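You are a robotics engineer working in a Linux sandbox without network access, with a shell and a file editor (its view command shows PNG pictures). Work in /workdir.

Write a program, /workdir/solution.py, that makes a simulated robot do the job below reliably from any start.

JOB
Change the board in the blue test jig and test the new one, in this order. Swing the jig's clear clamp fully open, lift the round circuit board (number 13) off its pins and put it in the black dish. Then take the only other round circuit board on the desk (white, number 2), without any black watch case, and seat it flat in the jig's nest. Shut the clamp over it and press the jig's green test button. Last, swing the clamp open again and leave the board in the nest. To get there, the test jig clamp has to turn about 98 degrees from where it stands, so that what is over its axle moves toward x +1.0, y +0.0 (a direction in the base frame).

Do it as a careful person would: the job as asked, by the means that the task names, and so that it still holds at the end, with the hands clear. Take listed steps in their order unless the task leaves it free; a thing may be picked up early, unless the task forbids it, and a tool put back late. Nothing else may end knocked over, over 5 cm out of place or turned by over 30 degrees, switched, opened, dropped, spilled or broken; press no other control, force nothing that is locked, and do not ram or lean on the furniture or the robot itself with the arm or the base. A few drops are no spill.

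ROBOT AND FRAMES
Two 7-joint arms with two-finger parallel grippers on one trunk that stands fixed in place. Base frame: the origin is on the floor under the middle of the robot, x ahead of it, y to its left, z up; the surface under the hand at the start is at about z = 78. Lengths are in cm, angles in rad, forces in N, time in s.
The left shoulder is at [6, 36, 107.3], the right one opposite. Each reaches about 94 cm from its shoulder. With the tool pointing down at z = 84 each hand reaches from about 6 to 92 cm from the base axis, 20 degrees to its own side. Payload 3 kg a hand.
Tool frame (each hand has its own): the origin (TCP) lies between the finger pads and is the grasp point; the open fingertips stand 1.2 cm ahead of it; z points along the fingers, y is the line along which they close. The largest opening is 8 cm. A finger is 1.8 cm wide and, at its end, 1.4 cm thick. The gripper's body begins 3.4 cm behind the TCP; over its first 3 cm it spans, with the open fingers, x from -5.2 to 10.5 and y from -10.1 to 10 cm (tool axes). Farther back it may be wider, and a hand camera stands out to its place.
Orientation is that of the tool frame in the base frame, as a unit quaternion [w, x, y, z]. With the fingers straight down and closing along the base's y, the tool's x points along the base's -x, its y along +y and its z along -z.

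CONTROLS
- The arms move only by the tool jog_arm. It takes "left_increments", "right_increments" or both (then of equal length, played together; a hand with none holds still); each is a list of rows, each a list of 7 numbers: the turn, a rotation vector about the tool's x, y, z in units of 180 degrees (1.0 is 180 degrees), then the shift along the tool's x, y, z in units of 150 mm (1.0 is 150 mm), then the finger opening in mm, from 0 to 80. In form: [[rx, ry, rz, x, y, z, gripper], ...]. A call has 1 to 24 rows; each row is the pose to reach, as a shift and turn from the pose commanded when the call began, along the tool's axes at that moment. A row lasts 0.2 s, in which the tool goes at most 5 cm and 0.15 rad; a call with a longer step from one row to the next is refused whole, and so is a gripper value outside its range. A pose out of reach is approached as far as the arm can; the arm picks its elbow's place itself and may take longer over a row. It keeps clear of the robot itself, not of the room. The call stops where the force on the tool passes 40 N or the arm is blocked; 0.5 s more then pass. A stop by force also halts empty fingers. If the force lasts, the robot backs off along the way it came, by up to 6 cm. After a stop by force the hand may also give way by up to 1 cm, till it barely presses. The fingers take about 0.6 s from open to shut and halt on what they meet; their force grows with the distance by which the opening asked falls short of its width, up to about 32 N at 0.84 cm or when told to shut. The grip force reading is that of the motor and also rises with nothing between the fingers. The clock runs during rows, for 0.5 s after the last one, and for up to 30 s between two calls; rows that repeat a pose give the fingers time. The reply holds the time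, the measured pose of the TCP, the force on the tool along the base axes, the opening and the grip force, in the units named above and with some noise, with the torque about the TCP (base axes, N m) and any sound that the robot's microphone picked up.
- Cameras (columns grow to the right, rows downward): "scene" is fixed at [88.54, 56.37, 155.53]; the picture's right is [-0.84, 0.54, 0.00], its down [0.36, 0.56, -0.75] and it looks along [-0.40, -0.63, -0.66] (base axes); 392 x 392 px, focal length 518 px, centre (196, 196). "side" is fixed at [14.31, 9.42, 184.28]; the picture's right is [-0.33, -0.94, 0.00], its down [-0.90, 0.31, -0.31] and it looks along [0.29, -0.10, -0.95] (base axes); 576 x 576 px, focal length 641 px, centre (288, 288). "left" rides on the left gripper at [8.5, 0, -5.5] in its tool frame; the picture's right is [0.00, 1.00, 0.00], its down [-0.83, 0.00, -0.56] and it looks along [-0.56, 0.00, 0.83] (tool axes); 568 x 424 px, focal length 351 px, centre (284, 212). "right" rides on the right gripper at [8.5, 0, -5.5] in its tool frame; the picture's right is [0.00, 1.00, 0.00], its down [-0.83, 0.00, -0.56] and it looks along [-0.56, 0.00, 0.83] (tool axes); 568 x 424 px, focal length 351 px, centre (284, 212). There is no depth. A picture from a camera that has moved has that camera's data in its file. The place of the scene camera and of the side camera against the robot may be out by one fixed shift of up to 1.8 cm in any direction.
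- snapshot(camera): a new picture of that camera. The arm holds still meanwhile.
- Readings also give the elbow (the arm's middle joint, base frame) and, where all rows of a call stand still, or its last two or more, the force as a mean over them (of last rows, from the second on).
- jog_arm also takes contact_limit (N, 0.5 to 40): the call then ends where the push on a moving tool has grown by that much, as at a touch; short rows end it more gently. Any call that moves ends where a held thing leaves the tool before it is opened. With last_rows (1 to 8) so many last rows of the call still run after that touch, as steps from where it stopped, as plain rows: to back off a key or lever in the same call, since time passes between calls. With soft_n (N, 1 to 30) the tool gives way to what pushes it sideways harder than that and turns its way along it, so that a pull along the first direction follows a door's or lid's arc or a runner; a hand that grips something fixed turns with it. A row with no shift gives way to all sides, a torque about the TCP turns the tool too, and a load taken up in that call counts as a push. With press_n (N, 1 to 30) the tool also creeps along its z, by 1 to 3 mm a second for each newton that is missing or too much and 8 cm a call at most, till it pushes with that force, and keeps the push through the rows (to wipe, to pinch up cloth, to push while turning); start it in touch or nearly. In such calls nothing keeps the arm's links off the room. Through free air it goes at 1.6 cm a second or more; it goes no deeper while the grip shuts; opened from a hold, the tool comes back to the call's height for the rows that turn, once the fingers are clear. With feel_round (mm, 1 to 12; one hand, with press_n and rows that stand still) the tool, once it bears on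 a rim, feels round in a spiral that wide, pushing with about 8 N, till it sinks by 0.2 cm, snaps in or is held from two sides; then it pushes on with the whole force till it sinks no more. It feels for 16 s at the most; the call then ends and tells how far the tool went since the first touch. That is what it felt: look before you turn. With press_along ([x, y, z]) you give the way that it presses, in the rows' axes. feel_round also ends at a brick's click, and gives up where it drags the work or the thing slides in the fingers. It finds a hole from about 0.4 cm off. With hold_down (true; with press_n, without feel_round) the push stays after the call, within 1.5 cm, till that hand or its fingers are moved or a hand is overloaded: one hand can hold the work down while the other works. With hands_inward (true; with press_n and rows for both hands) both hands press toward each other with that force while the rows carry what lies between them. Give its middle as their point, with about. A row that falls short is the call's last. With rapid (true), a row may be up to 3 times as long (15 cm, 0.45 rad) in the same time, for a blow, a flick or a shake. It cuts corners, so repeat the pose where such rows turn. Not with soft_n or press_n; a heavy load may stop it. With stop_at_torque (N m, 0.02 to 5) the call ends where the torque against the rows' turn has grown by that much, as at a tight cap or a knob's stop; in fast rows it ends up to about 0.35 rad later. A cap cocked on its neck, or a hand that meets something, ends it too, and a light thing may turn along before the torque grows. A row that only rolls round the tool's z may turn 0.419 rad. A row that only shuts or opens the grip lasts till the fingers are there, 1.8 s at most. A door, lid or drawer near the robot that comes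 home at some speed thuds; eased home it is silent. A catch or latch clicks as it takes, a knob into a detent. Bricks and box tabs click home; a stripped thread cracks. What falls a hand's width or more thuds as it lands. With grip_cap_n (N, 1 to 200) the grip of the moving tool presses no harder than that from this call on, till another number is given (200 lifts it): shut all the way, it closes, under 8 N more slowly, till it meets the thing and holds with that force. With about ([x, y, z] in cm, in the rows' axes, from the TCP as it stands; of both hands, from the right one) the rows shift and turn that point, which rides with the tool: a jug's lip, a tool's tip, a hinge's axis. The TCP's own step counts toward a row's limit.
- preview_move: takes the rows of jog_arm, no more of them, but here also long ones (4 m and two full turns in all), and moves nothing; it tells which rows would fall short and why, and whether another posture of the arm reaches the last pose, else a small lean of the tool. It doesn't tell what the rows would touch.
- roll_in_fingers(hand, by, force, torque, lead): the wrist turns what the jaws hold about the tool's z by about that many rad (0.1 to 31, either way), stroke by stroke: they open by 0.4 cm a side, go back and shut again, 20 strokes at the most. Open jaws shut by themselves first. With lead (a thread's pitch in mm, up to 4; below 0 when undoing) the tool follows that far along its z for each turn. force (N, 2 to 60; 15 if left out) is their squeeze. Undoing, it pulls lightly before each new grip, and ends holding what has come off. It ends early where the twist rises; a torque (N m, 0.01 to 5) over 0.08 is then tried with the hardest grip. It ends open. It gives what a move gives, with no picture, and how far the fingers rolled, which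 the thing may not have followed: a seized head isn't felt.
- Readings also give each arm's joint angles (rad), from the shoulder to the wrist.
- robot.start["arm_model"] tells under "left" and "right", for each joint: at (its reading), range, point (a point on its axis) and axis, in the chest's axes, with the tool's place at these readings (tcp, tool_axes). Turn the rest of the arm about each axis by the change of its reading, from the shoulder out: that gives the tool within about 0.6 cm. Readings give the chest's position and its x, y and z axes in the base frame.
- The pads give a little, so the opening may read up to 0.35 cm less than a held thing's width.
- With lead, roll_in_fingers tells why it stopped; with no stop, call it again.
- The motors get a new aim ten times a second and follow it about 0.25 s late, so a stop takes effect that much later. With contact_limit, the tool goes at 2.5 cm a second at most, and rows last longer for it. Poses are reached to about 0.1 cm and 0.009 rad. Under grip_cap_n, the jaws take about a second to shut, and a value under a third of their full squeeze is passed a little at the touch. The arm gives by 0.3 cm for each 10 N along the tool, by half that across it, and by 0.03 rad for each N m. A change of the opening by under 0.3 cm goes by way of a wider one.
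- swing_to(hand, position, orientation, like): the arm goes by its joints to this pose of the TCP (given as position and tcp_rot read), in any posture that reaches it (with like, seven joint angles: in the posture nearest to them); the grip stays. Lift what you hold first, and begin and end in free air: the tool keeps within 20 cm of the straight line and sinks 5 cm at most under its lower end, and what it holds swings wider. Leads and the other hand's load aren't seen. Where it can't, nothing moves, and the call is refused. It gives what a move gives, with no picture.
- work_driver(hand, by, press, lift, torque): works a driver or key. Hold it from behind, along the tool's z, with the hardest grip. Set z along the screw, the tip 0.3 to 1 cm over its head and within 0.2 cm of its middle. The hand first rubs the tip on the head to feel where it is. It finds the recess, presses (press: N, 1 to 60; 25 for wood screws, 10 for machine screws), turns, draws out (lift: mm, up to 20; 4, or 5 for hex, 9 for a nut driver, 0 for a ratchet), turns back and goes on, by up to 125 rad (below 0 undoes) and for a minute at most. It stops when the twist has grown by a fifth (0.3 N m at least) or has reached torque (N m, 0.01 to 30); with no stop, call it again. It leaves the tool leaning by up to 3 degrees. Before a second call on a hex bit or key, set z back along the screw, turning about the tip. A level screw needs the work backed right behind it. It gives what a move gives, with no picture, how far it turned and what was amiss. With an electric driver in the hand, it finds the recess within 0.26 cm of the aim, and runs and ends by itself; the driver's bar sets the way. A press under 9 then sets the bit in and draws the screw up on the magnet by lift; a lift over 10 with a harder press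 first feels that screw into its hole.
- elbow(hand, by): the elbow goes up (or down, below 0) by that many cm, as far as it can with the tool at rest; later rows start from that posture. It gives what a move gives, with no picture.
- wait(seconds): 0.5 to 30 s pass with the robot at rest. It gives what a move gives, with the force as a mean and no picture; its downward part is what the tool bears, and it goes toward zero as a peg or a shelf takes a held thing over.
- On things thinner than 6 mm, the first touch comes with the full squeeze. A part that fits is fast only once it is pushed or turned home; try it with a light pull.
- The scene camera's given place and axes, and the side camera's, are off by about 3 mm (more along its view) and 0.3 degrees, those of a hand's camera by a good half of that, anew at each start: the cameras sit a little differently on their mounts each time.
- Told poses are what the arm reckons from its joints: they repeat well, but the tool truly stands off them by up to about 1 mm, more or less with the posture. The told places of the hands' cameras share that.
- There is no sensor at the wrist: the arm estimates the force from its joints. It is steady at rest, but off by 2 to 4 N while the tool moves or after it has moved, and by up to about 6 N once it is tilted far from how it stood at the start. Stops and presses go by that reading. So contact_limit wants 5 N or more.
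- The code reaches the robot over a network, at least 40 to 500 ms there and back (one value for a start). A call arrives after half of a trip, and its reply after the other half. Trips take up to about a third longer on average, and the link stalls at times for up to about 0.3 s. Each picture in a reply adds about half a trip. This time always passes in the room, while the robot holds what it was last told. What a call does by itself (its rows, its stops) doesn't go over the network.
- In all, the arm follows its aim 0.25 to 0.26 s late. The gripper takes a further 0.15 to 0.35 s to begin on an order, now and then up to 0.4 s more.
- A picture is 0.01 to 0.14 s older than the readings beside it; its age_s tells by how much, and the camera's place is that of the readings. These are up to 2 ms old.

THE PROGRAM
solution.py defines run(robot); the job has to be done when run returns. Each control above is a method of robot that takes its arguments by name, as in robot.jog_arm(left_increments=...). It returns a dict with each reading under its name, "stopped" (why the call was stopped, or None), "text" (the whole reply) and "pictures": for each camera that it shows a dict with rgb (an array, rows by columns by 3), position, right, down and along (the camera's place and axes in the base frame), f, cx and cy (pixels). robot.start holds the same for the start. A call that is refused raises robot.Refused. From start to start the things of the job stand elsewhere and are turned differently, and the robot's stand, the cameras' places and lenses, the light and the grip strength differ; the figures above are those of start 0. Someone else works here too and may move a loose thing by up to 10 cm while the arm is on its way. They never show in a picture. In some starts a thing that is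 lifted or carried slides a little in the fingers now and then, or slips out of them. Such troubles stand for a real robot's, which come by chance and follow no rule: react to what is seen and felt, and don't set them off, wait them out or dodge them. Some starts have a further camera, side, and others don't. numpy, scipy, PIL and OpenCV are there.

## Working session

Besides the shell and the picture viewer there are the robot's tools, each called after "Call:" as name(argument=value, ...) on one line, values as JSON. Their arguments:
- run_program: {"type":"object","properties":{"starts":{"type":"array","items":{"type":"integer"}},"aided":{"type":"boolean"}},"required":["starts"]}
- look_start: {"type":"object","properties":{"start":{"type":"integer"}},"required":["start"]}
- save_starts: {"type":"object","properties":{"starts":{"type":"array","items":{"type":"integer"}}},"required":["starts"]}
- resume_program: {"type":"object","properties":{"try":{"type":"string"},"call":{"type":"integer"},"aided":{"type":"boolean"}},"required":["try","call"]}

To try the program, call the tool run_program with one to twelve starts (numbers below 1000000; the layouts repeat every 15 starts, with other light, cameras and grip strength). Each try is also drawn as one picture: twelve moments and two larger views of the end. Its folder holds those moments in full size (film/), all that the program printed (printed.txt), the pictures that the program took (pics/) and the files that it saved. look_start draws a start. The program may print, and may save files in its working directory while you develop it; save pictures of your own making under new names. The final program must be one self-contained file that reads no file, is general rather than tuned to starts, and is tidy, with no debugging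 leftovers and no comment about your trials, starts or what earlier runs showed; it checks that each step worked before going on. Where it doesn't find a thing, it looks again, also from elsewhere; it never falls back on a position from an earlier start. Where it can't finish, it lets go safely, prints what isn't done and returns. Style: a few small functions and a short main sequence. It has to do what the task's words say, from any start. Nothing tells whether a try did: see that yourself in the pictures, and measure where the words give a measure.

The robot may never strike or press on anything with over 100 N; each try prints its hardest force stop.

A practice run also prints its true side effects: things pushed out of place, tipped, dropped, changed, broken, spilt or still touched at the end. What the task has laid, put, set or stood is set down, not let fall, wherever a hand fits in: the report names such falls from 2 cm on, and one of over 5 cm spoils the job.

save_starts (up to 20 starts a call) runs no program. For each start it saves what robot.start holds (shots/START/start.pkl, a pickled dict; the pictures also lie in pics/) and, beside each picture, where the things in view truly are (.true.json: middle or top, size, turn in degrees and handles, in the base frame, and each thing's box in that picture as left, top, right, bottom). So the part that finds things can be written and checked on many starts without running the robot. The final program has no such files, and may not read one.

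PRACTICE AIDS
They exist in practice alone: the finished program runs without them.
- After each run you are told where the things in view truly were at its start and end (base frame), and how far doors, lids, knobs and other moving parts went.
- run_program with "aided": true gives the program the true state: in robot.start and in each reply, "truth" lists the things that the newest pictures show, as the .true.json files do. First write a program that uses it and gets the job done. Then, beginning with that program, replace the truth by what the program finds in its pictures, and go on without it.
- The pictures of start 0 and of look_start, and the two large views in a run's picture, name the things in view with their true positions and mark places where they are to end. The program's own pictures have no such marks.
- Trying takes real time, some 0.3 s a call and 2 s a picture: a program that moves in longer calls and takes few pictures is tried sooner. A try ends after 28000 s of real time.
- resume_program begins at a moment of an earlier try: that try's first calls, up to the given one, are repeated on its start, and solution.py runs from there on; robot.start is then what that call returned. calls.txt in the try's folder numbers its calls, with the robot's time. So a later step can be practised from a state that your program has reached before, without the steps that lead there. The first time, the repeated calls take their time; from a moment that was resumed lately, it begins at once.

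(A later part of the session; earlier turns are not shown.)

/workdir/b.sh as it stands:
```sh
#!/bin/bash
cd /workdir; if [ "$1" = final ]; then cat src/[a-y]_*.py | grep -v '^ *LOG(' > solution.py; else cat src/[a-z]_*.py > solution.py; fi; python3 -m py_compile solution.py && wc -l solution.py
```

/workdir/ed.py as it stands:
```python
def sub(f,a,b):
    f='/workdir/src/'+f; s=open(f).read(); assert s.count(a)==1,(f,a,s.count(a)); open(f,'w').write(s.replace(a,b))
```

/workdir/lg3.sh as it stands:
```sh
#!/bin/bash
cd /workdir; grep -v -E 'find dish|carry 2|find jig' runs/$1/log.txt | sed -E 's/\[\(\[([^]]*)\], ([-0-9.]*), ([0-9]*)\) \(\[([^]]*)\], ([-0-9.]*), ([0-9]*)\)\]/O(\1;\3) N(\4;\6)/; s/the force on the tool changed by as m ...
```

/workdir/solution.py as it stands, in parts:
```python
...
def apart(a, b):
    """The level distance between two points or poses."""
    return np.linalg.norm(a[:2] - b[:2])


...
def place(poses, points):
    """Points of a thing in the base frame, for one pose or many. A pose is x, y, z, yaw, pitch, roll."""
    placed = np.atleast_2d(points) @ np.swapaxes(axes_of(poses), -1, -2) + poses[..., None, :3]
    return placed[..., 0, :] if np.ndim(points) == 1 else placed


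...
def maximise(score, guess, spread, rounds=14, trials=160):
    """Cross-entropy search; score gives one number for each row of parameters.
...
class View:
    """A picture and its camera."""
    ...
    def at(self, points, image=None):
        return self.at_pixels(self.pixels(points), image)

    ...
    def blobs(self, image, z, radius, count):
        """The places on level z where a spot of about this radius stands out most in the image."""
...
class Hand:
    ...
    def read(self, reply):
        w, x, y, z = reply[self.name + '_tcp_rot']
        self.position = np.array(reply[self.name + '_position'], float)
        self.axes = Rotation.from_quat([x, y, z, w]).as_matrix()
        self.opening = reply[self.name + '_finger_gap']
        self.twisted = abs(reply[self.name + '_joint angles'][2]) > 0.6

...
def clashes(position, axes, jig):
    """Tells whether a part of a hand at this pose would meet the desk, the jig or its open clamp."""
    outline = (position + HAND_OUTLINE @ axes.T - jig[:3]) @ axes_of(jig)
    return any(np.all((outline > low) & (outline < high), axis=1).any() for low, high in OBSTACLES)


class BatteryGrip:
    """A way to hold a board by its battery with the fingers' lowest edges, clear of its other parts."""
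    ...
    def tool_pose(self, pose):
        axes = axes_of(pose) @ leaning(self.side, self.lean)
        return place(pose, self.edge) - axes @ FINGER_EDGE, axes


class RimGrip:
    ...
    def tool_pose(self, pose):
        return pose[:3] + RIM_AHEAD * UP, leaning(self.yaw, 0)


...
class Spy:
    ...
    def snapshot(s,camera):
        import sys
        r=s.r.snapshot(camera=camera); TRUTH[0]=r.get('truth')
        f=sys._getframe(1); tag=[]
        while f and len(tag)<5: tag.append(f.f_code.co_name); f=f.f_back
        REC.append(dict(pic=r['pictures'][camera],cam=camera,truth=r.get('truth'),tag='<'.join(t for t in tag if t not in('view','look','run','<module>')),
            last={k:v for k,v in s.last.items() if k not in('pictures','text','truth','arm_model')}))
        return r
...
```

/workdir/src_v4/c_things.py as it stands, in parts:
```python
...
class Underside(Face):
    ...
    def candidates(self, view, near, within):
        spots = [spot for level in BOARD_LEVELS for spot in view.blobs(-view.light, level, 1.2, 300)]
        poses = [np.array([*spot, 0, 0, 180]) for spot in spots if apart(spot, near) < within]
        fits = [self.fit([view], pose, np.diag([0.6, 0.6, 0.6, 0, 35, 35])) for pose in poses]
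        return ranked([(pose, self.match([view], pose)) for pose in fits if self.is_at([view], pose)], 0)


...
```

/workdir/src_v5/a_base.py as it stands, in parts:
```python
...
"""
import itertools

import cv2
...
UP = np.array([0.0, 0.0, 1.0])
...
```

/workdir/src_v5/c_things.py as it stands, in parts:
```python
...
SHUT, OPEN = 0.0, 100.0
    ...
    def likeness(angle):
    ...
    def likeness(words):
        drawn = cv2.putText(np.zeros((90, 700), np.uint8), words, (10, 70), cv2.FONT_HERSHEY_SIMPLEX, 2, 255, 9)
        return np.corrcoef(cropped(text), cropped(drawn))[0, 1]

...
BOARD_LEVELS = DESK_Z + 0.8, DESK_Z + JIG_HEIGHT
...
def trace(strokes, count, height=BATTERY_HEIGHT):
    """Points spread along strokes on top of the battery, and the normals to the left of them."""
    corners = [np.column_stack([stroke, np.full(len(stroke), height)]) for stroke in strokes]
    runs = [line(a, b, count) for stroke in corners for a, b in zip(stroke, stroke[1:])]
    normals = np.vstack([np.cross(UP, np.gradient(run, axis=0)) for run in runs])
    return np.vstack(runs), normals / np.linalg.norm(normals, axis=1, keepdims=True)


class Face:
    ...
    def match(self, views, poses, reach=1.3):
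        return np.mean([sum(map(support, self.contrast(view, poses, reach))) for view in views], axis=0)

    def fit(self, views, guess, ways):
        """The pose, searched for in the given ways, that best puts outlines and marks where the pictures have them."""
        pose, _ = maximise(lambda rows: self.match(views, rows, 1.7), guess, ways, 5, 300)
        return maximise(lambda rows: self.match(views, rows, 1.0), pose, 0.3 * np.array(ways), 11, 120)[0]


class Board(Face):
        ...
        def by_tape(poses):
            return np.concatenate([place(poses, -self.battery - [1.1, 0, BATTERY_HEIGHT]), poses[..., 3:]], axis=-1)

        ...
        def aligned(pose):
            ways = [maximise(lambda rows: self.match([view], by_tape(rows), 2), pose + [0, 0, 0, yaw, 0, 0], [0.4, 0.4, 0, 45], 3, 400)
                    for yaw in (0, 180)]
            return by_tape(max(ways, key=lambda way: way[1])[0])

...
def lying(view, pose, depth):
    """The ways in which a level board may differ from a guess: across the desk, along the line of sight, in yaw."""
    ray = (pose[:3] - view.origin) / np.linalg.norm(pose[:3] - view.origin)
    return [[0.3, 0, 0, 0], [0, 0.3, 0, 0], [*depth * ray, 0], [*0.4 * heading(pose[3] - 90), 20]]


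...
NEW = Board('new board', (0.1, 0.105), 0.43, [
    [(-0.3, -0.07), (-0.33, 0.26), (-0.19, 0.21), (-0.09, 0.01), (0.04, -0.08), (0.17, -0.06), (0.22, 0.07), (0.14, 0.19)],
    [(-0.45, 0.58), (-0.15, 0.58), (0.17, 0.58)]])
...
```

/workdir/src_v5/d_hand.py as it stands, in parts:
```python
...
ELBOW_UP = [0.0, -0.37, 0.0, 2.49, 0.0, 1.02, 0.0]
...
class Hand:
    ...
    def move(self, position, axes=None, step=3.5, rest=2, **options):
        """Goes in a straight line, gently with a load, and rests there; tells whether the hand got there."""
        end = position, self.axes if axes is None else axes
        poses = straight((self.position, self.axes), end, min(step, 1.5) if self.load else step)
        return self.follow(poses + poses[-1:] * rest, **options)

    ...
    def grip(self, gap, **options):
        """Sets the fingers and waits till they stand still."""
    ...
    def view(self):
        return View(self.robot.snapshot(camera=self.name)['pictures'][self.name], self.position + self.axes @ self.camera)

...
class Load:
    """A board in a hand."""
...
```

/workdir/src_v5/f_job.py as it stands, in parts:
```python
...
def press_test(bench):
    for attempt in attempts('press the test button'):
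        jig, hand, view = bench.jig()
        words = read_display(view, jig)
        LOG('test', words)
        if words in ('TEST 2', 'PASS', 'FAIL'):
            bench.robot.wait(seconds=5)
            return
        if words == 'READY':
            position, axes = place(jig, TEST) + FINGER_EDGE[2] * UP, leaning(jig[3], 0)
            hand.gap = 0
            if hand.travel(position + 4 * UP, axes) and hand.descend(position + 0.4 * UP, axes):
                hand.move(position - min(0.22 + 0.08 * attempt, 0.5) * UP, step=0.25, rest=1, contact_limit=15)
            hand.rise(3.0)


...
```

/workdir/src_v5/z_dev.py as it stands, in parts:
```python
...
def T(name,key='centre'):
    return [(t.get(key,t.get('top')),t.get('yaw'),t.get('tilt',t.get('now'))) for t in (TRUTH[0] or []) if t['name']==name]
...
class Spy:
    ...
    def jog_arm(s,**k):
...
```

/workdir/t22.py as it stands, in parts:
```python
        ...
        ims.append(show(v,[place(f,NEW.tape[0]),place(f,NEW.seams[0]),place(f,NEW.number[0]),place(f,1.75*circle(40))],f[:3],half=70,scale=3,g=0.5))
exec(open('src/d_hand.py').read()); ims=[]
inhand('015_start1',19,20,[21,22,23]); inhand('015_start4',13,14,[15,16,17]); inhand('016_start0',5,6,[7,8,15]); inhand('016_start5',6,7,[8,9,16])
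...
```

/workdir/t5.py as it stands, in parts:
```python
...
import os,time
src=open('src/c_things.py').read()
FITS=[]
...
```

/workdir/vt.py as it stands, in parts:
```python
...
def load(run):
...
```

```bash
cd /workdir && sed -n 20,45p runs/044_start40/log.txt | cut -c1-330; cat runs/044_start40/printed.txt | cut -c1-300; grep -n '' runs/044_start40/calls.txt | tail -32 | cut -c1-220
```

```text
#20 t=171 carry 2
#20 t=175 carry 3
#21 t=181 refit [-0. -0. -0.] 3.11 [0.28 0.37 0.6 0.22]
#21 t=188 over nest right [66.77 16.55 82.38 -0.11] [ -0.13 -0.01  0.49 180.06]
#21 t=193   STOP stopped in row 3 (right hand): it sank and bears again, or is held from two [lay_in_nest put_down] [67.35 16.36 84. ] z [ 0.37 -0.02 -0.93] y [0.06 1.  0. ] F [-0.3 1.3 -0.3] T [-0.34 -0.15 -0.18] 
#21 t=193 nest [ -0.11 -0.04  0.04 179.91]
#22 t=206 find jig [66.74 16.5 82.46 -0.11] [66.77 16.49 82.44 -0.13] 
#22 t=206 check LID OPEN [([66.7, 16.5, 82.5], -44.0, 0)] [ -0.01 -0.01  0.1 176.7 ]
#23 t=208 find jig [66.77 16.49 82.44 -0.13] [66.78 16.49 82.46 -0.06] 
#23 t=208 clamp 100.50 LID OPEN
#23 t=230    heard: click
#24 t=236 find jig [66.78 16.49 82.46 -0.06] [66.72 16.54 82.44 0.08] 
#24 t=236 clamp -1.00 READY
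#25 t=238 find jig [66.72 16.54 82.44 0.08] [66.75 16.55 82.43 0.09] 
#25 t=238 test READY
#25 t=251   STOP stopped in row 4 (left hand): the force on the tool passed its limit at 40  [run run] [58.43 13.54 83.51] z [-0. 0. -1.] y [-0. 1. 0.] F [-0.1 -0.8 2.8] T [-0.14 0.05 0.03] [ 0.1  0.5  0.3  2.1 -0.3  0.6  0.6]
#25 t=251    heard: click, click, click, click
#26 t=255 find jig [66.75 16.55 82.43 0.09] [66.75 16.55 82.45 0.12] 
#26 t=255 test TEST 2
#27 t=263 find jig [66.75 16.55 82.45 0.12] [66.74 16.54 82.46 0.1 ] 
#27 t=263 clamp -1.50 FAIL
#28 t=293 find jig [66.74 16.54 82.46 0.1 ] [66.78 16.57 82.46 -0.32] 
#28 t=293 clamp 99.00 LID OPEN
108:108 229.5 s jog_arm
109:109 232.0 s jog_arm
110:110 234.3 s jog_arm
111:111 236.0 s jog_arm
112:112 236.2 s snapshot
113:113 238.1 s jog_arm
114:114 238.4 s snapshot
115:115 243.7 s jog_arm
116:116 245.7 s jog_arm
117:117 247.0 s jog_arm
118:118 248.4 s jog_arm
119:119 249.7 s jog_arm
120:120 251.3 s jog_arm
121:121 253.2 s jog_arm
122:122 254.9 s jog_arm
123:123 255.1 s snapshot
124:124 261.3 s wait
125:125 262.6 s jog_arm
126:126 262.8 s snapshot
127:127 266.9 s jog_arm
128:128 269.6 s jog_arm
129:129 271.7 s jog_arm
130:130 273.6 s jog_arm
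131:131 275.5 s jog_arm
132:132 279.2 s jog_arm
133:133 280.9 s jog_arm
134:134 286.5 s jog_arm
135:135 289.0 s jog_arm
136:136 291.3 s jog_arm
137:137 293.0 s jog_arm
138:138 293.2 s snapshot
139:139 296.7 s jog_arm
```

```bash
cd /workdir && for d in runs/04[0-4]_*; do echo "$d: $(grep -E 'STOP.*\[run run\]' $d/log.txt | cut -c1-260)"; done
```

```text
runs/040_start13: 
runs/040_start30: 
runs/040_start31: 
runs/040_start32: 
runs/040_start33: 
runs/040_start34: 
runs/040_start35: 
runs/040_start36: 
runs/041_start22: #1 t=13   STOP stopped in row 3 (left hand): the force on the tool changed by as much as w [run run] [50.93 16.6 83.25] z [ 0.  -0.01 -1. ] y [ 0.  1.  -0.01] F [0.1 0.1 2.3] T [-0.41 0.15 0. ] 
runs/042_start31: 
runs/042_start33: 
runs/042_start34: 
runs/043_start31: 
runs/044_start37: 
runs/044_start38: 
runs/044_start39: 
runs/044_start40: #25 t=251   STOP stopped in row 4 (left hand): the force on the tool passed its limit at 40  [run run] [58.43 13.54 83.51] z [-0. 0. -1.] y [-0. 1. 0.] F [-0.1 -0.8 2.8] T [-0.14 0.05 0.03] [ 0.1  0.5  0.3  2.1 -0.3  0.6  0.6]
runs/044_start41: 
runs/044_start42: 
runs/044_start43: 
runs/044_start44: 
```

```bash
cd /workdir && for d in runs/04[04]_*; do echo "$d: $(sed -n '/test READY/,/test TEST/p' $d/log.txt | grep heard | tr '\n' ' ' | cut -c1-200)"; done
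```

```text
runs/040_start13: #25 t=259    heard: click, click, click 
runs/040_start30: #31 t=329    heard: click 
runs/040_start31: #25 t=237    heard: click 
runs/040_start32: #40 t=467    heard: click, click 
runs/040_start33: #27 t=263    heard: click 
runs/040_start34: #31 t=311    heard: click 
runs/040_start35: #26 t=273    heard: click, click, click #26 t=275    heard: click 
runs/040_start36: #27 t=263    heard: click 
runs/044_start37: #25 t=261    heard: click, click 
runs/044_start38: #25 t=247    heard: click, click 
runs/044_start39: #25 t=243    heard: click, click 
runs/044_start40: #25 t=251    heard: click, click, click, click 
runs/044_start41: #27 t=289    heard: click 
runs/044_start42: #32 t=322    heard: click 
runs/044_start43: #29 t=289    heard: click, click 
runs/044_start44: #35 t=312    heard: click 
```

```bash
cd /workdir && grep -l PASS runs/*/log.txt runs/*/printed.txt 2>/dev/null | head; echo; for d in runs/0[34]*; do [ -f $d/log.txt ] && echo "$(grep -E 'check LID' $d/log.txt | tail -1 | sed -E 's/.* ([-0-9.]+) *\]$/\1/') $(grep -E 'clamp .*(FAIL|PASS)' $d/log.txt | awk '{print $NF}')"; done | awk 'NF==2{printf "%d:%s ", $1, $2}'; echo; ls exp; ls shots | head -30
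```

```text
88:FAIL 88:FAIL 89:FAIL -179:FAIL -176:FAIL -180:FAIL -178:FAIL 181:FAIL 179:FAIL -176:FAIL -180:FAIL 180:FAIL 184:FAIL -178:FAIL -178:FAIL -180:FAIL 89:FAIL 180:FAIL 89:FAIL -179:FAIL -181:FAIL -178:FAIL -179:FAIL -180:FAIL 176:FAIL -180:FAIL -180:FAIL -179:FAIL 180:FAIL 
bump.py
collect.py
dishdrop.py
drift.py
feel.py
flip.py
prev.py
probe.py
rim.py
seat.py
slip.py
wedge.py
0
1
10
11
12
13
14
2
3
4
5
6
7
8
9
```

```bash
cd /workdir && python3 - <<'E'
import json,glob
for s in range(15):
    fs=glob.glob(f'shots/{s}/**/*.true.json',recursive=True)
    seen={}
    for f in fs:
        d=json.load(open(f))
        d=d if isinstance(d,list) else d.get('things',d)
        for t in d:
            if isinstance(t,dict) and ('board' in t['name'] or 'jig' in t['name']):
                seen[(t['name'],tuple(t.get('centre',t.get('top',[])))[:2])]=t.get('yaw')
    print(s,seen)
E
```

```text
0 {('test jig clamp', (66.7, 11.5)): None, ('circuit board', (66.7, 11.5)): -90.0, ('circuit board', (74.6, -20.7)): -90.0, ('test jig nest', (66.7, 11.5)): -90.0, ('test jig test button', (58.4, 8.5)): None, ('test jig flash button', (58.4, 12.9)): None}
1 {('test jig clamp', (66.7, 21.5)): None, ('circuit board', (66.7, 21.5)): -90.0, ('circuit board', (74.6, -10.7)): -90.0, ('test jig nest', (66.7, 21.5)): -90.0, ('test jig test button', (58.4, 18.5)): None, ('test jig flash button', (58.4, 22.9)): None, ('test jig power switch', (54.5, 17.9)): None, ('test jig erase button', (58.4, 14.1)): None, ('test jig', (61.5, 18.5)): -90.0}
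2 {('test jig clamp', (66.7, 16.5)): None, ('circuit board', (66.7, 16.5)): -90.0, ('circuit board', (74.6, -15.7)): -90.0, ('test jig nest', (66.7, 16.5)): -90.0, ('test jig test button', (58.4, 13.5)): None, ('test jig flash button', (58.4, 17.9)): None, ('test jig power switch', (54.5, 12.9)): None, ('test jig erase button', (58.4, 9.1)): None, ('test jig', (61.5, 13.5)): -90.0}
3 {('test jig clamp', (66.7, 16.5)): None, ('circuit board', (66.7, 16.5)): -90.0, ('circuit board', (74.6, -15.7)): -90.0, ('test jig nest', (66.7, 16.5)): -90.0, ('test jig test button', (58.4, 13.5)): None, ('test jig erase button', (58.4, 9.1)): None, ('test jig flash button', (58.4, 17.9)): None, ('test jig power switch', (54.5, 12.9)): None}
4 {('test jig clamp', (66.7, 16.5)): None, ('circuit board', (66.7, 16.5)): -90.0, ('circuit board', (74.6, -15.7)): -90.0, ('test jig nest', (66.7, 16.5)): -90.0, ('test jig test button', (58.4, 13.5)): None}
5 {('test jig clamp', (66.7, 16.5)): None, ('circuit board', (66.7, 16.5)): -90.0, ('circuit board', (74.6, -15.7)): -90.0, ('test jig nest', (66.7, 16.5)): -90.0, ('test jig test button', (58.4, 13.5)): None, ('test jig erase button', (58.4, 9.1)): None, ('test jig power switch', (54.5, 12.9)): None, ('test jig flash button', (58.4, 17.9)): None}
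6 {('test jig clamp', (66.7, 11.5)): None, ('circuit board', (66.7, 11.5)): -90.0, ('circuit board', (74.6, -20.7)): -90.0, ('test jig nest', (66.7, 11.5)): -90.0, ('test jig test button', (58.4, 8.5)): None, ('test jig erase button', (58.4, 4.1)): None, ('test jig power switch', (54.5, 7.9)): None}
7 {('test jig clamp', (66.7, 11.5)): None, ('circuit board', (66.7, 11.5)): -90.0, ('circuit board', (74.6, -20.7)): -90.0, ('test jig nest', (66.7, 11.5)): -90.0, ('test jig test button', (58.4, 8.5)): None, ('test jig flash button', (58.4, 12.9)): None, ('test jig power switch', (54.5, 7.9)): None}
8 {('test jig clamp', (66.7, 11.5)): None, ('circuit board', (66.7, 11.5)): -90.0, ('circuit board', (74.6, -20.7)): -90.0, ('test jig nest', (66.7, 11.5)): -90.0, ('test jig test button', (58.4, 8.5)): None, ('test jig flash button', (58.4, 12.9)): None, ('test jig power switch', (54.5, 7.9)): None}
9 {('test jig clamp', (71.7, 16.5)): None, ('circuit board', (71.7, 16.5)): -90.0, ('circuit board', (79.6, -15.7)): -90.0, ('test jig nest', (71.7, 16.5)): -90.0, ('test jig test button', (63.4, 13.5)): None, ('test jig power switch', (59.5, 12.9)): None, ('test jig flash button', (63.4, 17.9)): None, ('test jig erase button', (63.4, 9.1)): None}
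10 {('test jig clamp', (66.7, 16.5)): None, ('circuit board', (66.7, 16.5)): -90.0, ('circuit board', (74.6, -15.7)): -90.0, ('test jig nest', (66.7, 16.5)): -90.0, ('test jig test button', (58.4, 13.5)): None, ('test jig power switch', (54.5, 12.9)): None, ('test jig erase button', (58.4, 9.1)): None, ('test jig flash button', (58.4, 17.9)): None, ('test jig', (61.5, 13.5)): -90.0}
11 {('test jig clamp', (66.7, 16.5)): None, ('circuit board', (66.7, 16.5)): -90.0, ('circuit board', (74.6, -15.7)): -90.0, ('test jig nest', (66.7, 16.5)): -90.0, ('test jig test button', (58.4, 13.5)): None}
12 {('test jig clamp', (66.7, 16.5)): None, ('circuit board', (66.7, 16.5)): -90.0, ('circuit board', (74.6, -15.7)): -90.0, ('test jig nest', (66.7, 16.5)): -90.0, ('test jig test button', (58.4, 13.5)): None}
13 {('test jig clamp', (66.7, 11.5)): None, ('circuit board', (66.7, 11.5)): -90.0, ('circuit board', (74.6, -20.7)): -90.0, ('test jig nest', (66.7, 11.5)): -90.0, ('test jig test button', (58.4, 8.5)): None, ('test jig erase button', (58.4, 4.1)): None, ('test jig power switch', (54.5, 7.9)): None}
14 {('test jig clamp', (66.7, 16.5)): None, ('circuit board', (66.7, 16.5)): -90.0, ('circuit board', (74.6, -15.7)): -90.0, ('test jig nest', (66.7, 16.5)): -90.0, ('test jig test button', (58.4, 13.5)): None}
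```

```bash
cd /workdir && cat e.sh; cat exp/bump.py | head -20; cat > exp/press.py <<'E'

def _run(robot):
    r=robot.start
    p=np.array(r['left_position']); print('start',p)
    for k in range(22):
        r=robot.jog_arm(left_increments=[[0,0,0,0,0,0.035/15,0]]*3)
        print(k,np.array(r['left_position']),np.array(r['left_contact_force']),[l for l in r['text'].split('\n') if l.startswith('heard')],r['stopped'],T('test jig test button','top'))
        if r['stopped'] or abs(r['left_contact_force'][2])>12: break
    for k in range(4):
        r=robot.jog_arm(left_increments=[[0,0,0,0,0,-0.1/15,0]]*3)
        print(k,np.array(r['left_position']),np.array(r['left_contact_force']),[l for l in r['text'].split('\n') if l.startswith('heard')],r['stopped'])
E
./e.sh press
```

```text
#!/bin/bash
cd /workdir; cat src/[a-y]_*.py exp/$1.py src/z_dev.py > solution.py; python3 -m py_compile solution.py && wc -l solution.py

def run(robot):
    bench = Bench(robot)
    jig = bench.seen['jig'] = np.array([66.7, 11.5, 82.4, 0, 0, 0])
    guess = np.array([49.47, 16.68, 78.98, 96.73, 0, 0]); pose = np.array([49.69, 16.65, 78.33, 96.95, 0.03, -0.34])
    hand = bench.hand_for(pose)
    hand.look(np.array([49.8, 17.3, 81]), 25)
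    grip = next(grips(hand, OLD, guess, jig)); LOG('first', str(vars(grip)))
    LOG(hand.travel(*above(*grip.tool_pose(guess), STEEP)))
    for grip in grips(hand, OLD, pose, jig):
        LOG(str(vars(grip)), hand.travel(*above(*grip.tool_pose(pose), LOW)), hand.position, hand.twisted)
        for c in bench.cameras + ['left']: robot.snapshot(camera=c)
        break
1136 solution.py
```

```bash
cd /workdir && sed -i 's/^def _run/def run/' exp/press.py && ./e.sh press
```

```text
1136 solution.py
```

Call:
resume_program(try="044_start40", call=119, aided=true)

```text
start 40: the program ran to its end; ended at 284 s after 26 calls; force stops 0; side effects: jig test is still touched; picture: runs/045_start40/film.png
truly, at the start (base frame, cm): test jig clamp middle [66.7, 16.5, 83.7], turned to 0.0 degrees (shut 0.0, open 100.0); circuit board middle [66.7, 16.5, 82.5], turned -90.0 degrees; parts dish middle [35.0, 28.1, 79.2], turned 123.0 degrees; circuit board middle [74.6, -15.7, 79.5], turned -90.0 degrees; test jig nest top [66.7, 16.5, 82.0], turned -90.0 degrees; test jig test button middle [58.4, 13.5, 82.1], slid to -0.0 (shut 0.0, open 0.2); charger power switch middle [53.7, 44.9, 81.7], slid to 0.0 (shut 0.0, open 1.2); wristwatch middle [67.1, -15.2, 80.2], turned -90.0 degrees; charger middle [56.5, 36.5, 79.7], turned -90.0 degrees; first part of the stud strap middle [68.2, -11.6, 79.6], turned to -0.3 degrees (shut -40.0, open 40.0); first part of the holed strap middle [69.4, -17.7, 79.6], turned to 0.3 degrees (shut -40.0, open 40.0); second part of the holed strap middle [71.4, -16.7, 79.2], turned to 0.4 degrees (shut -40.0, open 40.0); second part of the stud strap middle [70.2, -10.5, 79.1], turned to -0.1 degrees (shut -40.0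, open 40.0); build list middle [56.0, -25.7, 78.0], its own corners [[51.8, -14.5, 78.0], [48.9, -35.3, 78.0], [60.3, -36.9, 78.0], [63.2, -16.1, 78.0]], 100% lying open; twin-tip probe middle [68.0, 39.9, 78.6], turned -90.0 degrees; third part of the holed strap middle [72.6, -14.6, 79.0], turned to 0.1 degrees (shut -40.0, open 40.0)
truly, at the end (base frame, cm): test jig clamp middle [66.7, 16.5, 83.7], turned to 0.1 degrees (shut 0.0, open 100.0); circuit board middle [35.1, 28.1, 78.8], turned -89.0 degrees; parts dish middle [35.1, 28.1, 79.2], turned 123.0 degrees; circuit board middle [66.7, 16.5, 82.5], turned -44.0 degrees; test jig nest top [66.7, 16.5, 82.0], turned -90.0 degrees; test jig test button middle [58.4, 13.5, 81.9], slid to 0.15 (shut 0.0, open 0.2); test jig power switch middle [54.5, 12.9, 82.7], slid to 1.2 (shut 0.0, open 1.2); test jig middle [61.5, 13.5, 80.9], turned -90.0 degrees; test jig flash button middle [58.4, 17.9, 82.1], slid to -0.0 (shut 0.0, open 0.2); test jig erase button middle [58.4, 9.1, 82.1], slid to -0.0 (shut 0.0, open 0.2); rubber stamp middle [78.5, 17.5, 81.9], turned -90.0 degrees; charger middle [56.5, 36.5, 79.7], turned -90.0 degrees; second part of the stud strap middle [70.2, -10.5, 79.1], turned to -0.1 degrees (shut -40.0, open 40.0); first part of the stud strap middle [68.2, -11.6, 79.6], turned to -0.3 degrees (shut -40.0, open 40.0); pill pouch middle [76.5, -6.7, 78.0], its own corners [[72.1, -2.1, 78.0], [73.0, -12.1, 78.0], [81.0, -11.4, 78.0], [80.1, -1.4, 78.0]], 100% lying open; third part of the stud strap middle [72.5, -10.5, 78.9], turned to 0.1 degrees (shut -40.0, open 40.0)
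truly, parts that move: test jig clamp turns from 0 (shut) to 100 (open) degrees: 0 at the start, 0 to 100 on the way, 0.1 at the end; test jig test button slides from 0 (shut) to 2 (open) mm: -0 at the start, -0 to 2 on the way, 1.5 at the end; charger power switch slides from 0 (shut) to 12 (open) mm: 0 at the start, 0 to 0 on the way, 0 at the end; first part of the stud strap turns from -40 (shut) to 40 (open) degrees: -0.3 at the start, -0.3 to -0.3 on the way, -0.3 at the end; first part of the holed strap turns from -40 (shut) to 40 (open) degrees: 0.3 at the start, 0.3 to 0.3 on the way, 0.3 at the end; second part of the holed strap turns from -40 (shut) to 40 (open) degrees: 0.4 at the start, 0.4 to 0.4 on the way, 0.4 at the end; second part of the stud strap turns from -40 (shut) to 40 (open) degrees: -0.1 at the start, -0.1 to -0.1 on the way, -0.1 at the end; third part of the holed strap turns from -40 (shut) to 40 (open) degrees: 0.1 at the start, 0.1 to 0.1 on the way, 0.1 at the end
start [58.48 13.55 83.99]
0 [58.49 13.59 83.89] [-0.6 -3.   1.1] [] None [(None, None, -0.0)]
1 [58.49 13.59 83.89] [-1.2 -2.5  0.8] [] None [(None, None, -0.0)]
2 [58.49 13.59 83.89] [-0.7 -2.2  1.1] [] None [(None, None, -0.0)]
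3 [58.52 13.57 83.78] [ 0.  -1.   1.4] [] None [(None, None, -0.0)]
4 [58.52 13.57 83.78] [ 0.6 -0.3  1.6] [] None [(None, None, -0.0)]
5 [58.49 13.57 83.72] [-0.4 -0.5  0.9] [] None [(None, None, -0.0)]
6 [58.49 13.57 83.72] [-0.6 -0.6  1.2] [] None [(None, None, -0.0)]
7 [58.49 13.57 83.72] [-0.6 -0.7  1.1] [] None [(None, None, -0.0)]
8 [58.48 13.57 83.65] [ 0.7 -0.4  1.8] [] None [(None, None, 0.06)]
9 [58.48 13.57 83.6 ] [0.7 0.2 1.3] ['heard: click'] None [(None, None, 0.11)]
10 [58.48 13.57 83.61] [0.4 0.2 1.4] [] None [(None, None, 0.11)]
11 [58.48 13.57 83.56] [-0.2  0.7  2.3] [] None [(None, None, 0.16)]
12 [58.49 13.56 83.51] [-0.2  0.4  2.6] [] None [(None, None, 0.19)]
13 [58.49 13.56 83.5 ] [-0.3  0.5  3.5] [] None [(None, None, 0.2)]
14 [58.49 13.56 83.5 ] [-0.4  0.6  3.5] [] None [(None, None, 0.2)]
15 [58.49 13.56 83.5 ] [-1.5  1.   6. ] [] None [(None, None, 0.2)]
16 [58.49 13.56 83.5 ] [-1.3  1.   6.1] [] None [(None, None, 0.2)]
17 [58.49 13.56 83.5 ] [-2.1  1.1  8.3] [] None [(None, None, 0.2)]
18 [58.49 13.56 83.5 ] [-2.2  0.9  8.4] [] None [(None, None, 0.2)]
19 [58.49 13.56 83.5 ] [-2.   1.2  8.4] [] None [(None, None, 0.2)]
20 [58.49 13.56 83.49] [-2.7  2.2 11.2] [] None [(None, None, 0.2)]
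21 [58.49 13.56 83.49] [-2.4  2.  11.2] [] None [(None, None, 0.2)]
0 [58.49 13.56 83.5 ] [-1.5  1.4  8.7] [] None
1 [58.5  13.56 83.5 ] [-0.8  0.9  6.3] [] None
2 [58.5  13.56 83.5 ] [0.4 1.  4. ] [] None
3 [58.5  13.56 83.56] [ 0.9 -0.9  2.9] [] None
```

```bash
cd /workdir && python3 - <<'E'
from ed import sub
sub('f_job.py',"hand.move(position - min(0.22 + 0.08 * attempt, 0.5) * UP, step=0.25, rest=1, contact_limit=15)","hand.move(position - min(0.12 + 0.08 * attempt, 0.5) * UP, step=0.08, contact_limit=12)")
E
grep -n "0.12 + 0.08" src/f_job.py; cat ed.py; awk 'length>125{print FILENAME": "FNR": "length}' src/[a-y]_*.py | grep -v LOG | wc -l; cat src/[a-y]_*.py | grep -v '^ *LOG(' | awk 'length>120{print NR": "length}' | tr '\n' ' '
```

```text
236:                hand.move(position - min(0.12 + 0.08 * attempt, 0.5) * UP, step=0.08, contact_limit=12)
def sub(f,a,b):
    f='/workdir/src/'+f; s=open(f).read(); assert s.count(a)==1,(f,a,s.count(a)); open(f,'w').write(s.replace(a,b))
10
303: 121 309: 124 330: 131 360: 135 371: 132 372: 131 389: 123 398: 131 399: 123 424: 123 484: 124 544: 121 582: 122 599: 124 635: 121 646: 131 825: 124 847: 135 892: 138 902: 123 931: 122 
```

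```bash
cd /workdir && ./b.sh final && python3 - <<'E'
import solution as S, numpy as np
jig=np.array([66.7,16.5,82.45,0,0,0.])
for byaw in (120,125,131,140,150):
    pose=np.array([66.7,16.5,82.55,byaw,0,0.])
    out=[]
    for way in ((180, (-0.32, 0), 1.44, 0),(-90, (0, 0.62), 2.82, 40)):
        for lean in (21,26,32,45):
            g=S.BatteryGrip(S.NEW,*way,lean)
            out.append((way[0],lean,S.clashes(*g.tool_pose(pose),jig)))
    print(byaw,out)
E
grep -n '' runs/044_start40/calls.txt | sed -n 84,104p | tr '\n' ' '
```

```text
1064 solution.py
120 [(180, 21, True), (180, 26, True), (180, 32, True), (180, 45, True), (-90, 21, False), (-90, 26, False), (-90, 32, False), (-90, 45, True)]
125 [(180, 21, True), (180, 26, True), (180, 32, True), (180, 45, False), (-90, 21, False), (-90, 26, False), (-90, 32, False), (-90, 45, True)]
131 [(180, 21, True), (180, 26, True), (180, 32, True), (180, 45, False), (-90, 21, False), (-90, 26, False), (-90, 32, False), (-90, 45, True)]
140 [(180, 21, True), (180, 26, True), (180, 32, False), (180, 45, True), (-90, 21, True), (-90, 26, True), (-90, 32, False), (-90, 45, True)]
150 [(180, 21, True), (180, 26, True), (180, 32, False), (180, 45, True), (-90, 21, True), (-90, 26, True), (-90, 32, True), (-90, 45, True)]
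84:84 178.1 s jog_arm 85:85 181.2 s jog_arm 86:86 181.4 s snapshot 87:87 183.6 s jog_arm 88:88 184.9 s jog_arm 89:89 186.3 s jog_arm 90:90 187.6 s jog_arm 91:91 192.9 s jog_arm 92:92 195.1 s jog_arm 93:93 197.2 s jog_arm 94:94 198.9 s jog_arm 95:95 203.4 s jog_arm 96:96 206.3 s jog_arm 97:97 206.5 s snapshot 98:98 208.3 s jog_arm 99:99 208.6 s snapshot 100:100 211.3 s jog_arm 101:101 212.6 s jog_arm 102:102 214.7 s jog_arm 103:103 216.1 s jog_arm 104:104 217.4 s jog_arm 
```

```bash
cd /workdir && cat > exp/yaw.py <<'E'

_grips=grips
def grips(hand,board,pose,jig):
    found=list(_grips(hand,board,pose,jig))
    if board is NEW: found.sort(key=lambda g: vars(g).get('side')!=-90)
    return iter(found)
_level=Load.level_at
Load.level_at=lambda s,t,yaw:_level(s,t,yaw+(41 if s.grip.side==-90 else 0))
E
./e.sh yaw
```

```text
1133 solution.py
```

Call:
run_program(starts=[2], aided=true)

```text
start 2: the program ran to its end; ended at 340 s after 191 calls; force stops 0; side effects: none; picture: runs/046_start2/film.png
truly, at the start (base frame, cm): test jig clamp middle [66.7, 16.5, 83.7], turned to 0.0 degrees (shut 0.0, open 100.0); circuit board middle [66.7, 16.5, 82.5], turned -90.0 degrees; parts dish middle [31.1, 1.1, 79.2], turned -106.0 degrees; circuit board middle [74.6, -15.7, 79.5], turned -90.0 degrees; test jig nest top [66.7, 16.5, 82.0], turned -90.0 degrees; test jig test button middle [58.4, 13.5, 82.1], slid to -0.0 (shut 0.0, open 0.2); lamp head middle [87.3, -31.3, 115.4], turned to -0.0 degrees (shut 0.0, open 80.0); charger middle [56.5, 36.5, 79.7], turned -90.0 degrees; test jig flash button middle [58.4, 17.9, 82.1], slid to -0.0 (shut 0.0, open 0.2); charger power switch middle [53.7, 44.9, 81.7], slid to 0.0 (shut 0.0, open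 1.2); test jig power switch middle [54.5, 12.9, 82.7], slid to 1.2 (shut 0.0, open 1.2); wristwatch middle [67.1, -15.2, 80.2], turned -90.0 degrees; first part of the holed strap middle [69.4, -17.8, 79.6], turned to 0.3 degrees (shut -40.0, open 40.0); first part of the stud strap middle [68.2, -11.7, 79.6], turned to -0.3 degrees (shut -40.0, open 40.0); test jig erase button middle [58.4, 9.1, 82.1], slid to -0.0 (shut 0.0, open 0.2); test jig middle [61.5, 13.5, 80.9], turned -90.0 degrees
truly, at the end (base frame, cm): test jig clamp middle [71.0, 16.7, 87.1], turned to 100.0 degrees (shut 0.0, open 100.0); circuit board middle [31.5, 1.2, 78.8], turned -90.0 degrees; parts dish middle [31.1, 1.1, 79.2], turned -106.0 degrees; circuit board middle [66.7, 16.6, 82.5], turned -89.0 degrees; test jig nest top [66.7, 16.6, 82.0], turned -90.0 degrees; test jig test button middle [58.4, 13.6, 82.1], slid to -0.0 (shut 0.0, open 0.2); charger middle [56.5, 36.5, 79.7], turned -90.0 degrees; top gift box lid middle [73.2, -44.5, 94.5], turned to -0.0 degrees (shut 0.0, open 150.0); top gift box middle [73.4, -44.6, 91.8], turned -96.0 degrees; build list middle [56.0, -25.7, 78.0], its own corners [[51.8, -14.5, 78.0], [48.9, -35.3, 78.0], [60.3, -36.9, 78.0], [63.2, -16.1, 78.0]], 100% lying open; test jig flash button middle [58.4, 18.0, 82.1], slid to -0.0 (shut 0.0, open 0.2); middle gift box lid middle [73.6, -44.1, 89.0], turned to -0.0 degrees (shut 0.0, open 150.0); test jig power switch middle [54.5, 12.9, 82.7], slid to 1.2 (shut 0.0, open 1.2); middle gift box middle [73.8, -44.1, 86.3], turned -94.0 degrees; twin-tip probe middle [68.0, 39.9, 78.6], turned -90.0 degrees; bottom gift box lid middle [73.1, -43.9, 83.4], turned to -0.0 degrees (shut 0.0, open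 150.0)
truly, parts that move: test jig clamp turns from 0 (shut) to 100 (open) degrees: 0 at the start, 0 to 100 on the way, 100 at the end; test jig test button slides from 0 (shut) to 2 (open) mm: -0 at the start, -0 to 1.8 on the way, -0 at the end; lamp head turns from 0 (shut) to 80 (open) degrees: -0 at the start, -0 to -0 on the way, -0 at the end; test jig flash button slides from 0 (shut) to 2 (open) mm: -0 at the start, -0 to -0 on the way, -0 at the end; charger power switch slides from 0 (shut) to 12 (open) mm: 0 at the start, 0 to 0 on the way, 0 at the end; test jig power switch slides from 0 (shut) to 12 (open) mm: 12 at the start, 12 to 12 on the way, 12 at the end; first part of the holed strap turns from -40 (shut) to 40 (open) degrees: 0.3 at the start, 0.3 to 7 on the way, 7 at the end; first part of the stud strap turns from -40 (shut) to 40 (open) degrees: -0.3 at the start, -0.3 to 0.5 on the way, 0.5 at the end
```

```bash
cd /workdir && ./lg3.sh 046_start2 170 | tail -32
```

```text
#10 t=60 pick -90 [66.69 16.51 82.45 91.37] [-1.18 1.06] [0.35 0.37 0.36 0.49]
#10 t=70 grip True True 2.83 [-0. -0.06 -0.01]
#11 t=80 dish 0 [ 31.31 1.08 80. -180. ]
#14 t=103 guess [31.22 1.18 80.08 89.89] [31.51 1.18 78.79 91.36] [-0.6 -3.04] [0.56 0.09 0.33 1.02]
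#14 t=103 find old board [31.35 1.11 83.9 89.66] [31.51 1.18 78.79 91.36] O(31.5, 1.2, 78.8;0) N(74.6, -15.7, 79.5;0)
#18 t=141 guess [ 74.38 -15.54 79.74 130.02] [ 74.61 -15.6 79.39 129.47] [1.12 0. ] [0.64 0.59 0.59 0.73]
#18 t=141 find new board [ 72.25 -12.79 82.7 125.43] [ 74.61 -15.6 79.39 129.47] O(31.5, 1.2, 78.8;0) N(74.6, -15.7, 79.5;0)
#20 t=155 pick -90 [ 74.53 -15.66 79.53 131.04] [-1.09 0.15] [0.41 0.21 0.61 0.53]
#20 t=165 grip True True 2.86 [ 0.04 -0.03 0.04]
#20 t=166 lane 75.00
#21 t=176 refit [-0.01 0. 0.07] 1.06 [0.28 0.1 0.33 0.35]
#21 t=182 over nest right [66.67 16.55 82.39 0.09] [ -0.02 -0.04 0.53 131.4 ]
#21 t=188 STOP row 3 (right hand): it sank and bears again, or is held from two [lay_in_nest put_down] [66.35 16.27 84.01] z [ 0.27 0.24 -0.93] y [-0.67 0.74 0. ] F [-2. 
#21 t=188 nest [ -0.04 -0.11 0. 131.35]
#22 t=200 check NO BOARD [([66.8, 16.5, 82.5], -89.0, 3)] [ 0.07 0.02 0.1 131.23]
#24 t=212 guess [ 66.83 16.48 82.44 131.87] [ 66.75 16.47 82.64 131.12] [ 0.78 -1.36] [0.66 0.29 0.49 0.52]
#24 t=212 find new board [ 66.57 16.41 86.38 131.44] [ 66.75 16.47 82.64 131.12] O(31.5, 1.2, 78.8;0) N(66.8, 16.5, 82.5;3)
#26 t=220 pick -90 [ 66.86 16.56 82.47 131.3 ] [ 0.59 -3.32] [0.4 0.28 0.28 0.58]
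#26 t=230 grip True True 2.88 [-0.04 0. -0.03]
#27 t=234 refit [ 0.07 -0. 0.08] 2.74 [0.25 0.01 0.36 0.2 ]
#27 t=240 over nest left [66.75 16.51 82.39 0.08] [ -0.1 0.08 0.4 131.3 ]
#27 t=245 STOP row 3 (left hand): it sank and bears again, or is held from two [lay_in_nest put_down] [66.46 16.38 83.91] z [ 0.26 0.24 -0.93] y [-0.66 0.75 0.01] F [-0.5
#27 t=245 nest [ 0.05 0.01 -0.04 131.32]
#28 t=253 check LID OPEN [([66.7, 16.5, 82.5], -89.0, 0)] [ -0.02 -0. 0.1 131.05]
#29 t=255 clamp 100.00 LID OPEN
#29 t=274 heard: click
#30 t=280 clamp -0.50 READY
#31 t=282 test READY
#31 t=295 heard: click
#32 t=298 test TEST 2
#33 t=305 clamp -0.50 FAIL
#34 t=337 clamp 99.50 LID OPEN
```

```bash
cd /workdir && ./b.sh final && awk 'length>120{print NR": "$0}' solution.py; python3 -m pyflakes solution.py 2>&1 | head; python3 - <<'E'
import ast,re
s=open('/workdir/solution.py').read()
t=ast.parse(s)
names=set()
for n in ast.walk(t):
    if isinstance(n,(ast.FunctionDef,ast.ClassDef)): names.add(n.name)
    if isinstance(n,ast.Name) and isinstance(n.ctx,ast.Store): names.add(n.id)
    if isinstance(n,ast.Attribute) and isinstance(n.ctx,ast.Store): names.add(n.attr)
    if isinstance(n,ast.arg): names.add(n.arg)
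for n in sorted(names):
    if len(re.findall(r'\b'+n+r'\b',s))<2: print('unused?',n)
# per-function unused locals
for f in ast.walk(t):
    if isinstance(f,ast.FunctionDef):
        st={n.id for n in ast.walk(f) if isinstance(n,ast.Name) and isinstance(n.ctx,ast.Store)}|{a.arg for a in f.args.args}
        ld={n.id for n in ast.walk(f) if isinstance(n,ast.Name) and isinstance(n.ctx,ast.Load)}
        u=st-ld-{'_','self'}
        if u: print(f.name,u)
E
```

```text
1064 solution.py
303:     """A white disc under a battery that has amber tape round one end, a dark seam along each side and a number on it."""
309:         self.tape = trace([np.add(battery, [[back, -half], [back, half], [front, half], [front, -half], [back, -half]])], 7)
330:             left, middle, right = (view.at(place(poses, points + side * reach * normals), view.light) for side in (-0.12, 0, 0.12))
360:             ways = [maximise(lambda rows: self.match([view], by_tape(rows), 2), pose + [0, 0, 0, yaw, 0, 0], [0.4, 0.4, 0, 45], 3, 400)
371:                 rough += [maximise(likeness, pose, [0.3, 0.3, 0, 15], 4, 60) for pose in best[np.argsort(-scores.max(axis=1))[:16]]]
372:         fits = [self.fit([view], pose, lying(view, pose, 0.7)) for pose in (aligned(pose) for pose, score in rough if score > 0.7)]
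389:         paler = np.quantile(view.at(ring, view.light), 0.3, axis=-1) - np.quantile(view.at(disc, view.light), 0.7, axis=-1)
398:         spots = [spot for level in BOARD_LEVELS for spot in view.blobs(-view.light, level, 1.2, 300) if apart(spot, near) < within]
399:         rough = [maximise(lambda rows: self.likeness(view, rows), [*spot, 0, 0, 180], [0.5, 0.5], 2, 30) for spot in spots]
424:     [(-0.3, -0.07), (-0.33, 0.26), (-0.19, 0.21), (-0.09, 0.01), (0.04, -0.08), (0.17, -0.06), (0.22, 0.07), (0.14, 0.19)],
484:     """A tool pose above the given one; a hand that leans far also backs off, so that its camera keeps the place in view."""
544:         return all(self.move(position + height * UP, axes, step=0.6, contact_limit=8) for height in (1.5, 1.0, 0.5, 0.0))
582:         return View(self.robot.snapshot(camera=self.name)['pictures'][self.name], self.position + self.axes @ self.camera)
599:             self.read(self.robot.swing_to(hand=self.name, position=aside.tolist(), orientation=[0, 0, 1, 0], like=ELBOW_UP))
635:     """A way to hold a board that lies upside down or wedged: with the fingers straight down on both sides of its rim."""
646:     """The grips that the hand can get at, the handiest first: the most upright one from each side of the battery, then the rim."""
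825:     """Swings the clamp by its knob till it is seen to stand at the goal, SHUT or OPEN; gives what the display says then."""
847:     """Draws a board that no grip can get at off the jig or toward the robot, with shut fingers on top of it; each time another way."""
892:     """Sets off with a board from the desk along the lane that is freest of dark things, among which it would be hard to pick up again."""
902:     """Passes a board that is held by its rim to the other hand, which faces the first and so holds it the other way up."""
931:     """Lowers the held board into the dish as far as the fingers fit; near its shoulder the arm needs the hand upright."""
python3.13: No module named pyflakes
```

```bash
cd /workdir && cp -r src src_v6 && python3 - <<'E'
from ed import sub
c='c_things.py'
sub(c,'"""A white disc under a battery that has amber tape round one end, a dark seam along each side and a number on it."""',
      '"""A white disc under a battery with amber tape round one end, a dark seam along each side and a number."""')
sub(c,"""        self.tape = trace([np.add(battery, [[back, -half], [back, half], [front, half], [front, -half], [back, -half]])], 7)
""","""        corners = [[back, -half], [back, half], [front, half], [front, -half], [back, -half]]
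        self.tape = trace([np.add(battery, corners)], 7)
""")
sub(c,"""            left, middle, right = (view.at(place(poses, points + side * reach * normals), view.light) for side in (-0.12, 0, 0.12))
""","""            left, middle, right = (view.at(place(poses, points + side * reach * normals), view.light)
                                   for side in (-0.12, 0, 0.12))
""")
sub(c,"""            ways = [maximise(lambda rows: self.match([view], by_tape(rows), 2), pose + [0, 0, 0, yaw, 0, 0], [0.4, 0.4, 0, 45], 3, 400)
                    for yaw in (0, 180)]
""","""            ways = [maximise(lambda rows: self.match([view], by_tape(rows), 2),
                             pose + [0, 0, 0, yaw, 0, 0], [0.4, 0.4, 0, 45], 3, 400) for yaw in (0, 180)]
""")
sub(c,"""                rough += [maximise(likeness, pose, [0.3, 0.3, 0, 15], 4, 60) for pose in best[np.argsort(-scores.max(axis=1))[:16]]]
        fits = [self.fit([view], pose, lying(view, pose, 0.7)) for pose in (aligned(pose) for pose, score in rough if score > 0.7)]
""","""                rough += [maximise(likeness, pose, [0.3, 0.3, 0, 15], 4, 60)
                          for pose in best[np.argsort(-scores.max(axis=1))[:16]]]
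        guesses = [aligned(pose) for pose, score in rough if score > 0.7]
        fits = [self.fit([view], pose, lying(view, pose, 0.7)) for pose in guesses]
""")
sub(c,"""        paler = np.quantile(view.at(ring, view.light), 0.3, axis=-1) - np.quantile(view.at(disc, view.light), 0.7, axis=-1)
""","""        paler = (np.quantile(view.at(ring, view.light), 0.3, axis=-1)
                 - np.quantile(view.at(disc, view.light), 0.7, axis=-1))
""")
sub(c,"""        spots = [spot for level in BOARD_LEVELS for spot in view.blobs(-view.light, level, 1.2, 300) if apart(spot, near) < within]
        rough = [maximise(lambda rows: self.likeness(view, rows), [*spot, 0, 0, 180], [0.5, 0.5], 2, 30) for spot in spots]
""","""        spots = [spot for level in BOARD_LEVELS for spot in view.blobs(-view.light, level, 1.2, 300)]
        rough = [maximise(lambda rows: self.likeness(view, rows), [*spot, 0, 0, 180], [0.5, 0.5], 2, 30)
                 for spot in spots if apart(spot, near) < within]
""")
sub(c,"(0.04, -0.08), (0.17, -0.06), (0.22, 0.07), (0.14, 0.19)],","(0.04, -0.08), (0.17, -0.06), (0.22, 0.07),\n     (0.14, 0.19)],")
d='d_hand.py'
sub(d,'"""A tool pose above the given one; a hand that leans far also backs off, so that its camera keeps the place in view."""',
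      '"""A tool pose above the given one; a hand that leans far also backs off, to keep the place in view."""')
sub(d,"""        return all(self.move(position + height * UP, axes, step=0.6, contact_limit=8) for height in (1.5, 1.0, 0.5, 0.0))
""","""        return all(self.move(position + height * UP, axes, step=0.6, contact_limit=8) for height in (1.5, 1, 0.5, 0))
""")
sub(d,"""        return View(self.robot.snapshot(camera=self.name)['pictures'][self.name], self.position + self.axes @ self.camera)
""","""        picture = self.robot.snapshot(camera=self.name)['pictures'][self.name]
        return View(picture, self.position + self.axes @ self.camera)
""")
sub(d,"""            self.read(self.robot.swing_to(hand=self.name, position=aside.tolist(), orientation=[0, 0, 1, 0], like=ELBOW_UP))
""","""            self.read(self.robot.swing_to(hand=self.name, position=aside.tolist(), orientation=[0, 0, 1, 0],
                                          like=ELBOW_UP))
""")
sub(d,'"""A way to hold a board that lies upside down or wedged: with the fingers straight down on both sides of its rim."""',
      '"""A way to hold a board that lies upside down or wedged: by its rim, with the fingers straight down."""')
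sub(d,'"""The grips that the hand can get at, the handiest first: the most upright one from each side of the battery, then the rim."""',
      '"""The grips that the hand can get at, the handiest first: one from each side of the battery, then the rim."""')
f='f_job.py'
sub(f,'"""Swings the clamp by its knob till it is seen to stand at the goal, SHUT or OPEN; gives what the display says then."""',
      '"""Swings the clamp by its knob till it is seen to stand at the goal; gives what the display says then."""')
sub(f,'"""Draws a board that no grip can get at off the jig or toward the robot, with shut fingers on top of it; each time another way."""',
      '"""Draws a board that no grip can get at into the open, with shut fingers on top of it; each time another way."""')
sub(f,'"""Sets off with a board from the desk along the lane that is freest of dark things, among which it would be hard to pick up again."""',
      '"""Sets off with a board along the lane that is freest of dark things, so as not to carry it over them."""')
sub(f,'"""Passes a board that is held by its rim to the other hand, which faces the first and so holds it the other way up."""',
      '"""Passes a board held by its rim to the other hand, which faces the first and so holds it the other way up."""')
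sub(f,'"""Lowers the held board into the dish as far as the fingers fit; near its shoulder the arm needs the hand upright."""',
      '"""Lowers the held board into the dish as far as the fingers fit; near the shoulder the hand is upright."""')
E
./b.sh final && awk 'length>120{print NR": "$0}' solution.py; grep -n -E "print|open\(|pickle|truth|LOG|start [0-9]" solution.py
```

```text
1073 solution.py
1068:            print(f'Stopped: {trouble}. Not done:', '; '.join(name for name, _ in STEPS[done:]))
```

```bash
cd /workdir && python3 - <<'E'
from ed import sub
sub('a_base.py',"import itertools\n","import contextlib\nimport itertools\n")
sub('d_hand.py',"""            self.read(self.robot.swing_to(hand=self.name, position=aside.tolist(), orientation=[0, 0, 1, 0],
                                          like=ELBOW_UP))
""","""            with contextlib.suppress(self.robot.Refused):
                self.read(self.robot.swing_to(hand=self.name, position=aside.tolist(), orientation=[0, 0, 1, 0],
                                              like=ELBOW_UP))
""")
E
./b.sh final; cp solution.py final_v1.py
```

```text
1075 solution.py
```

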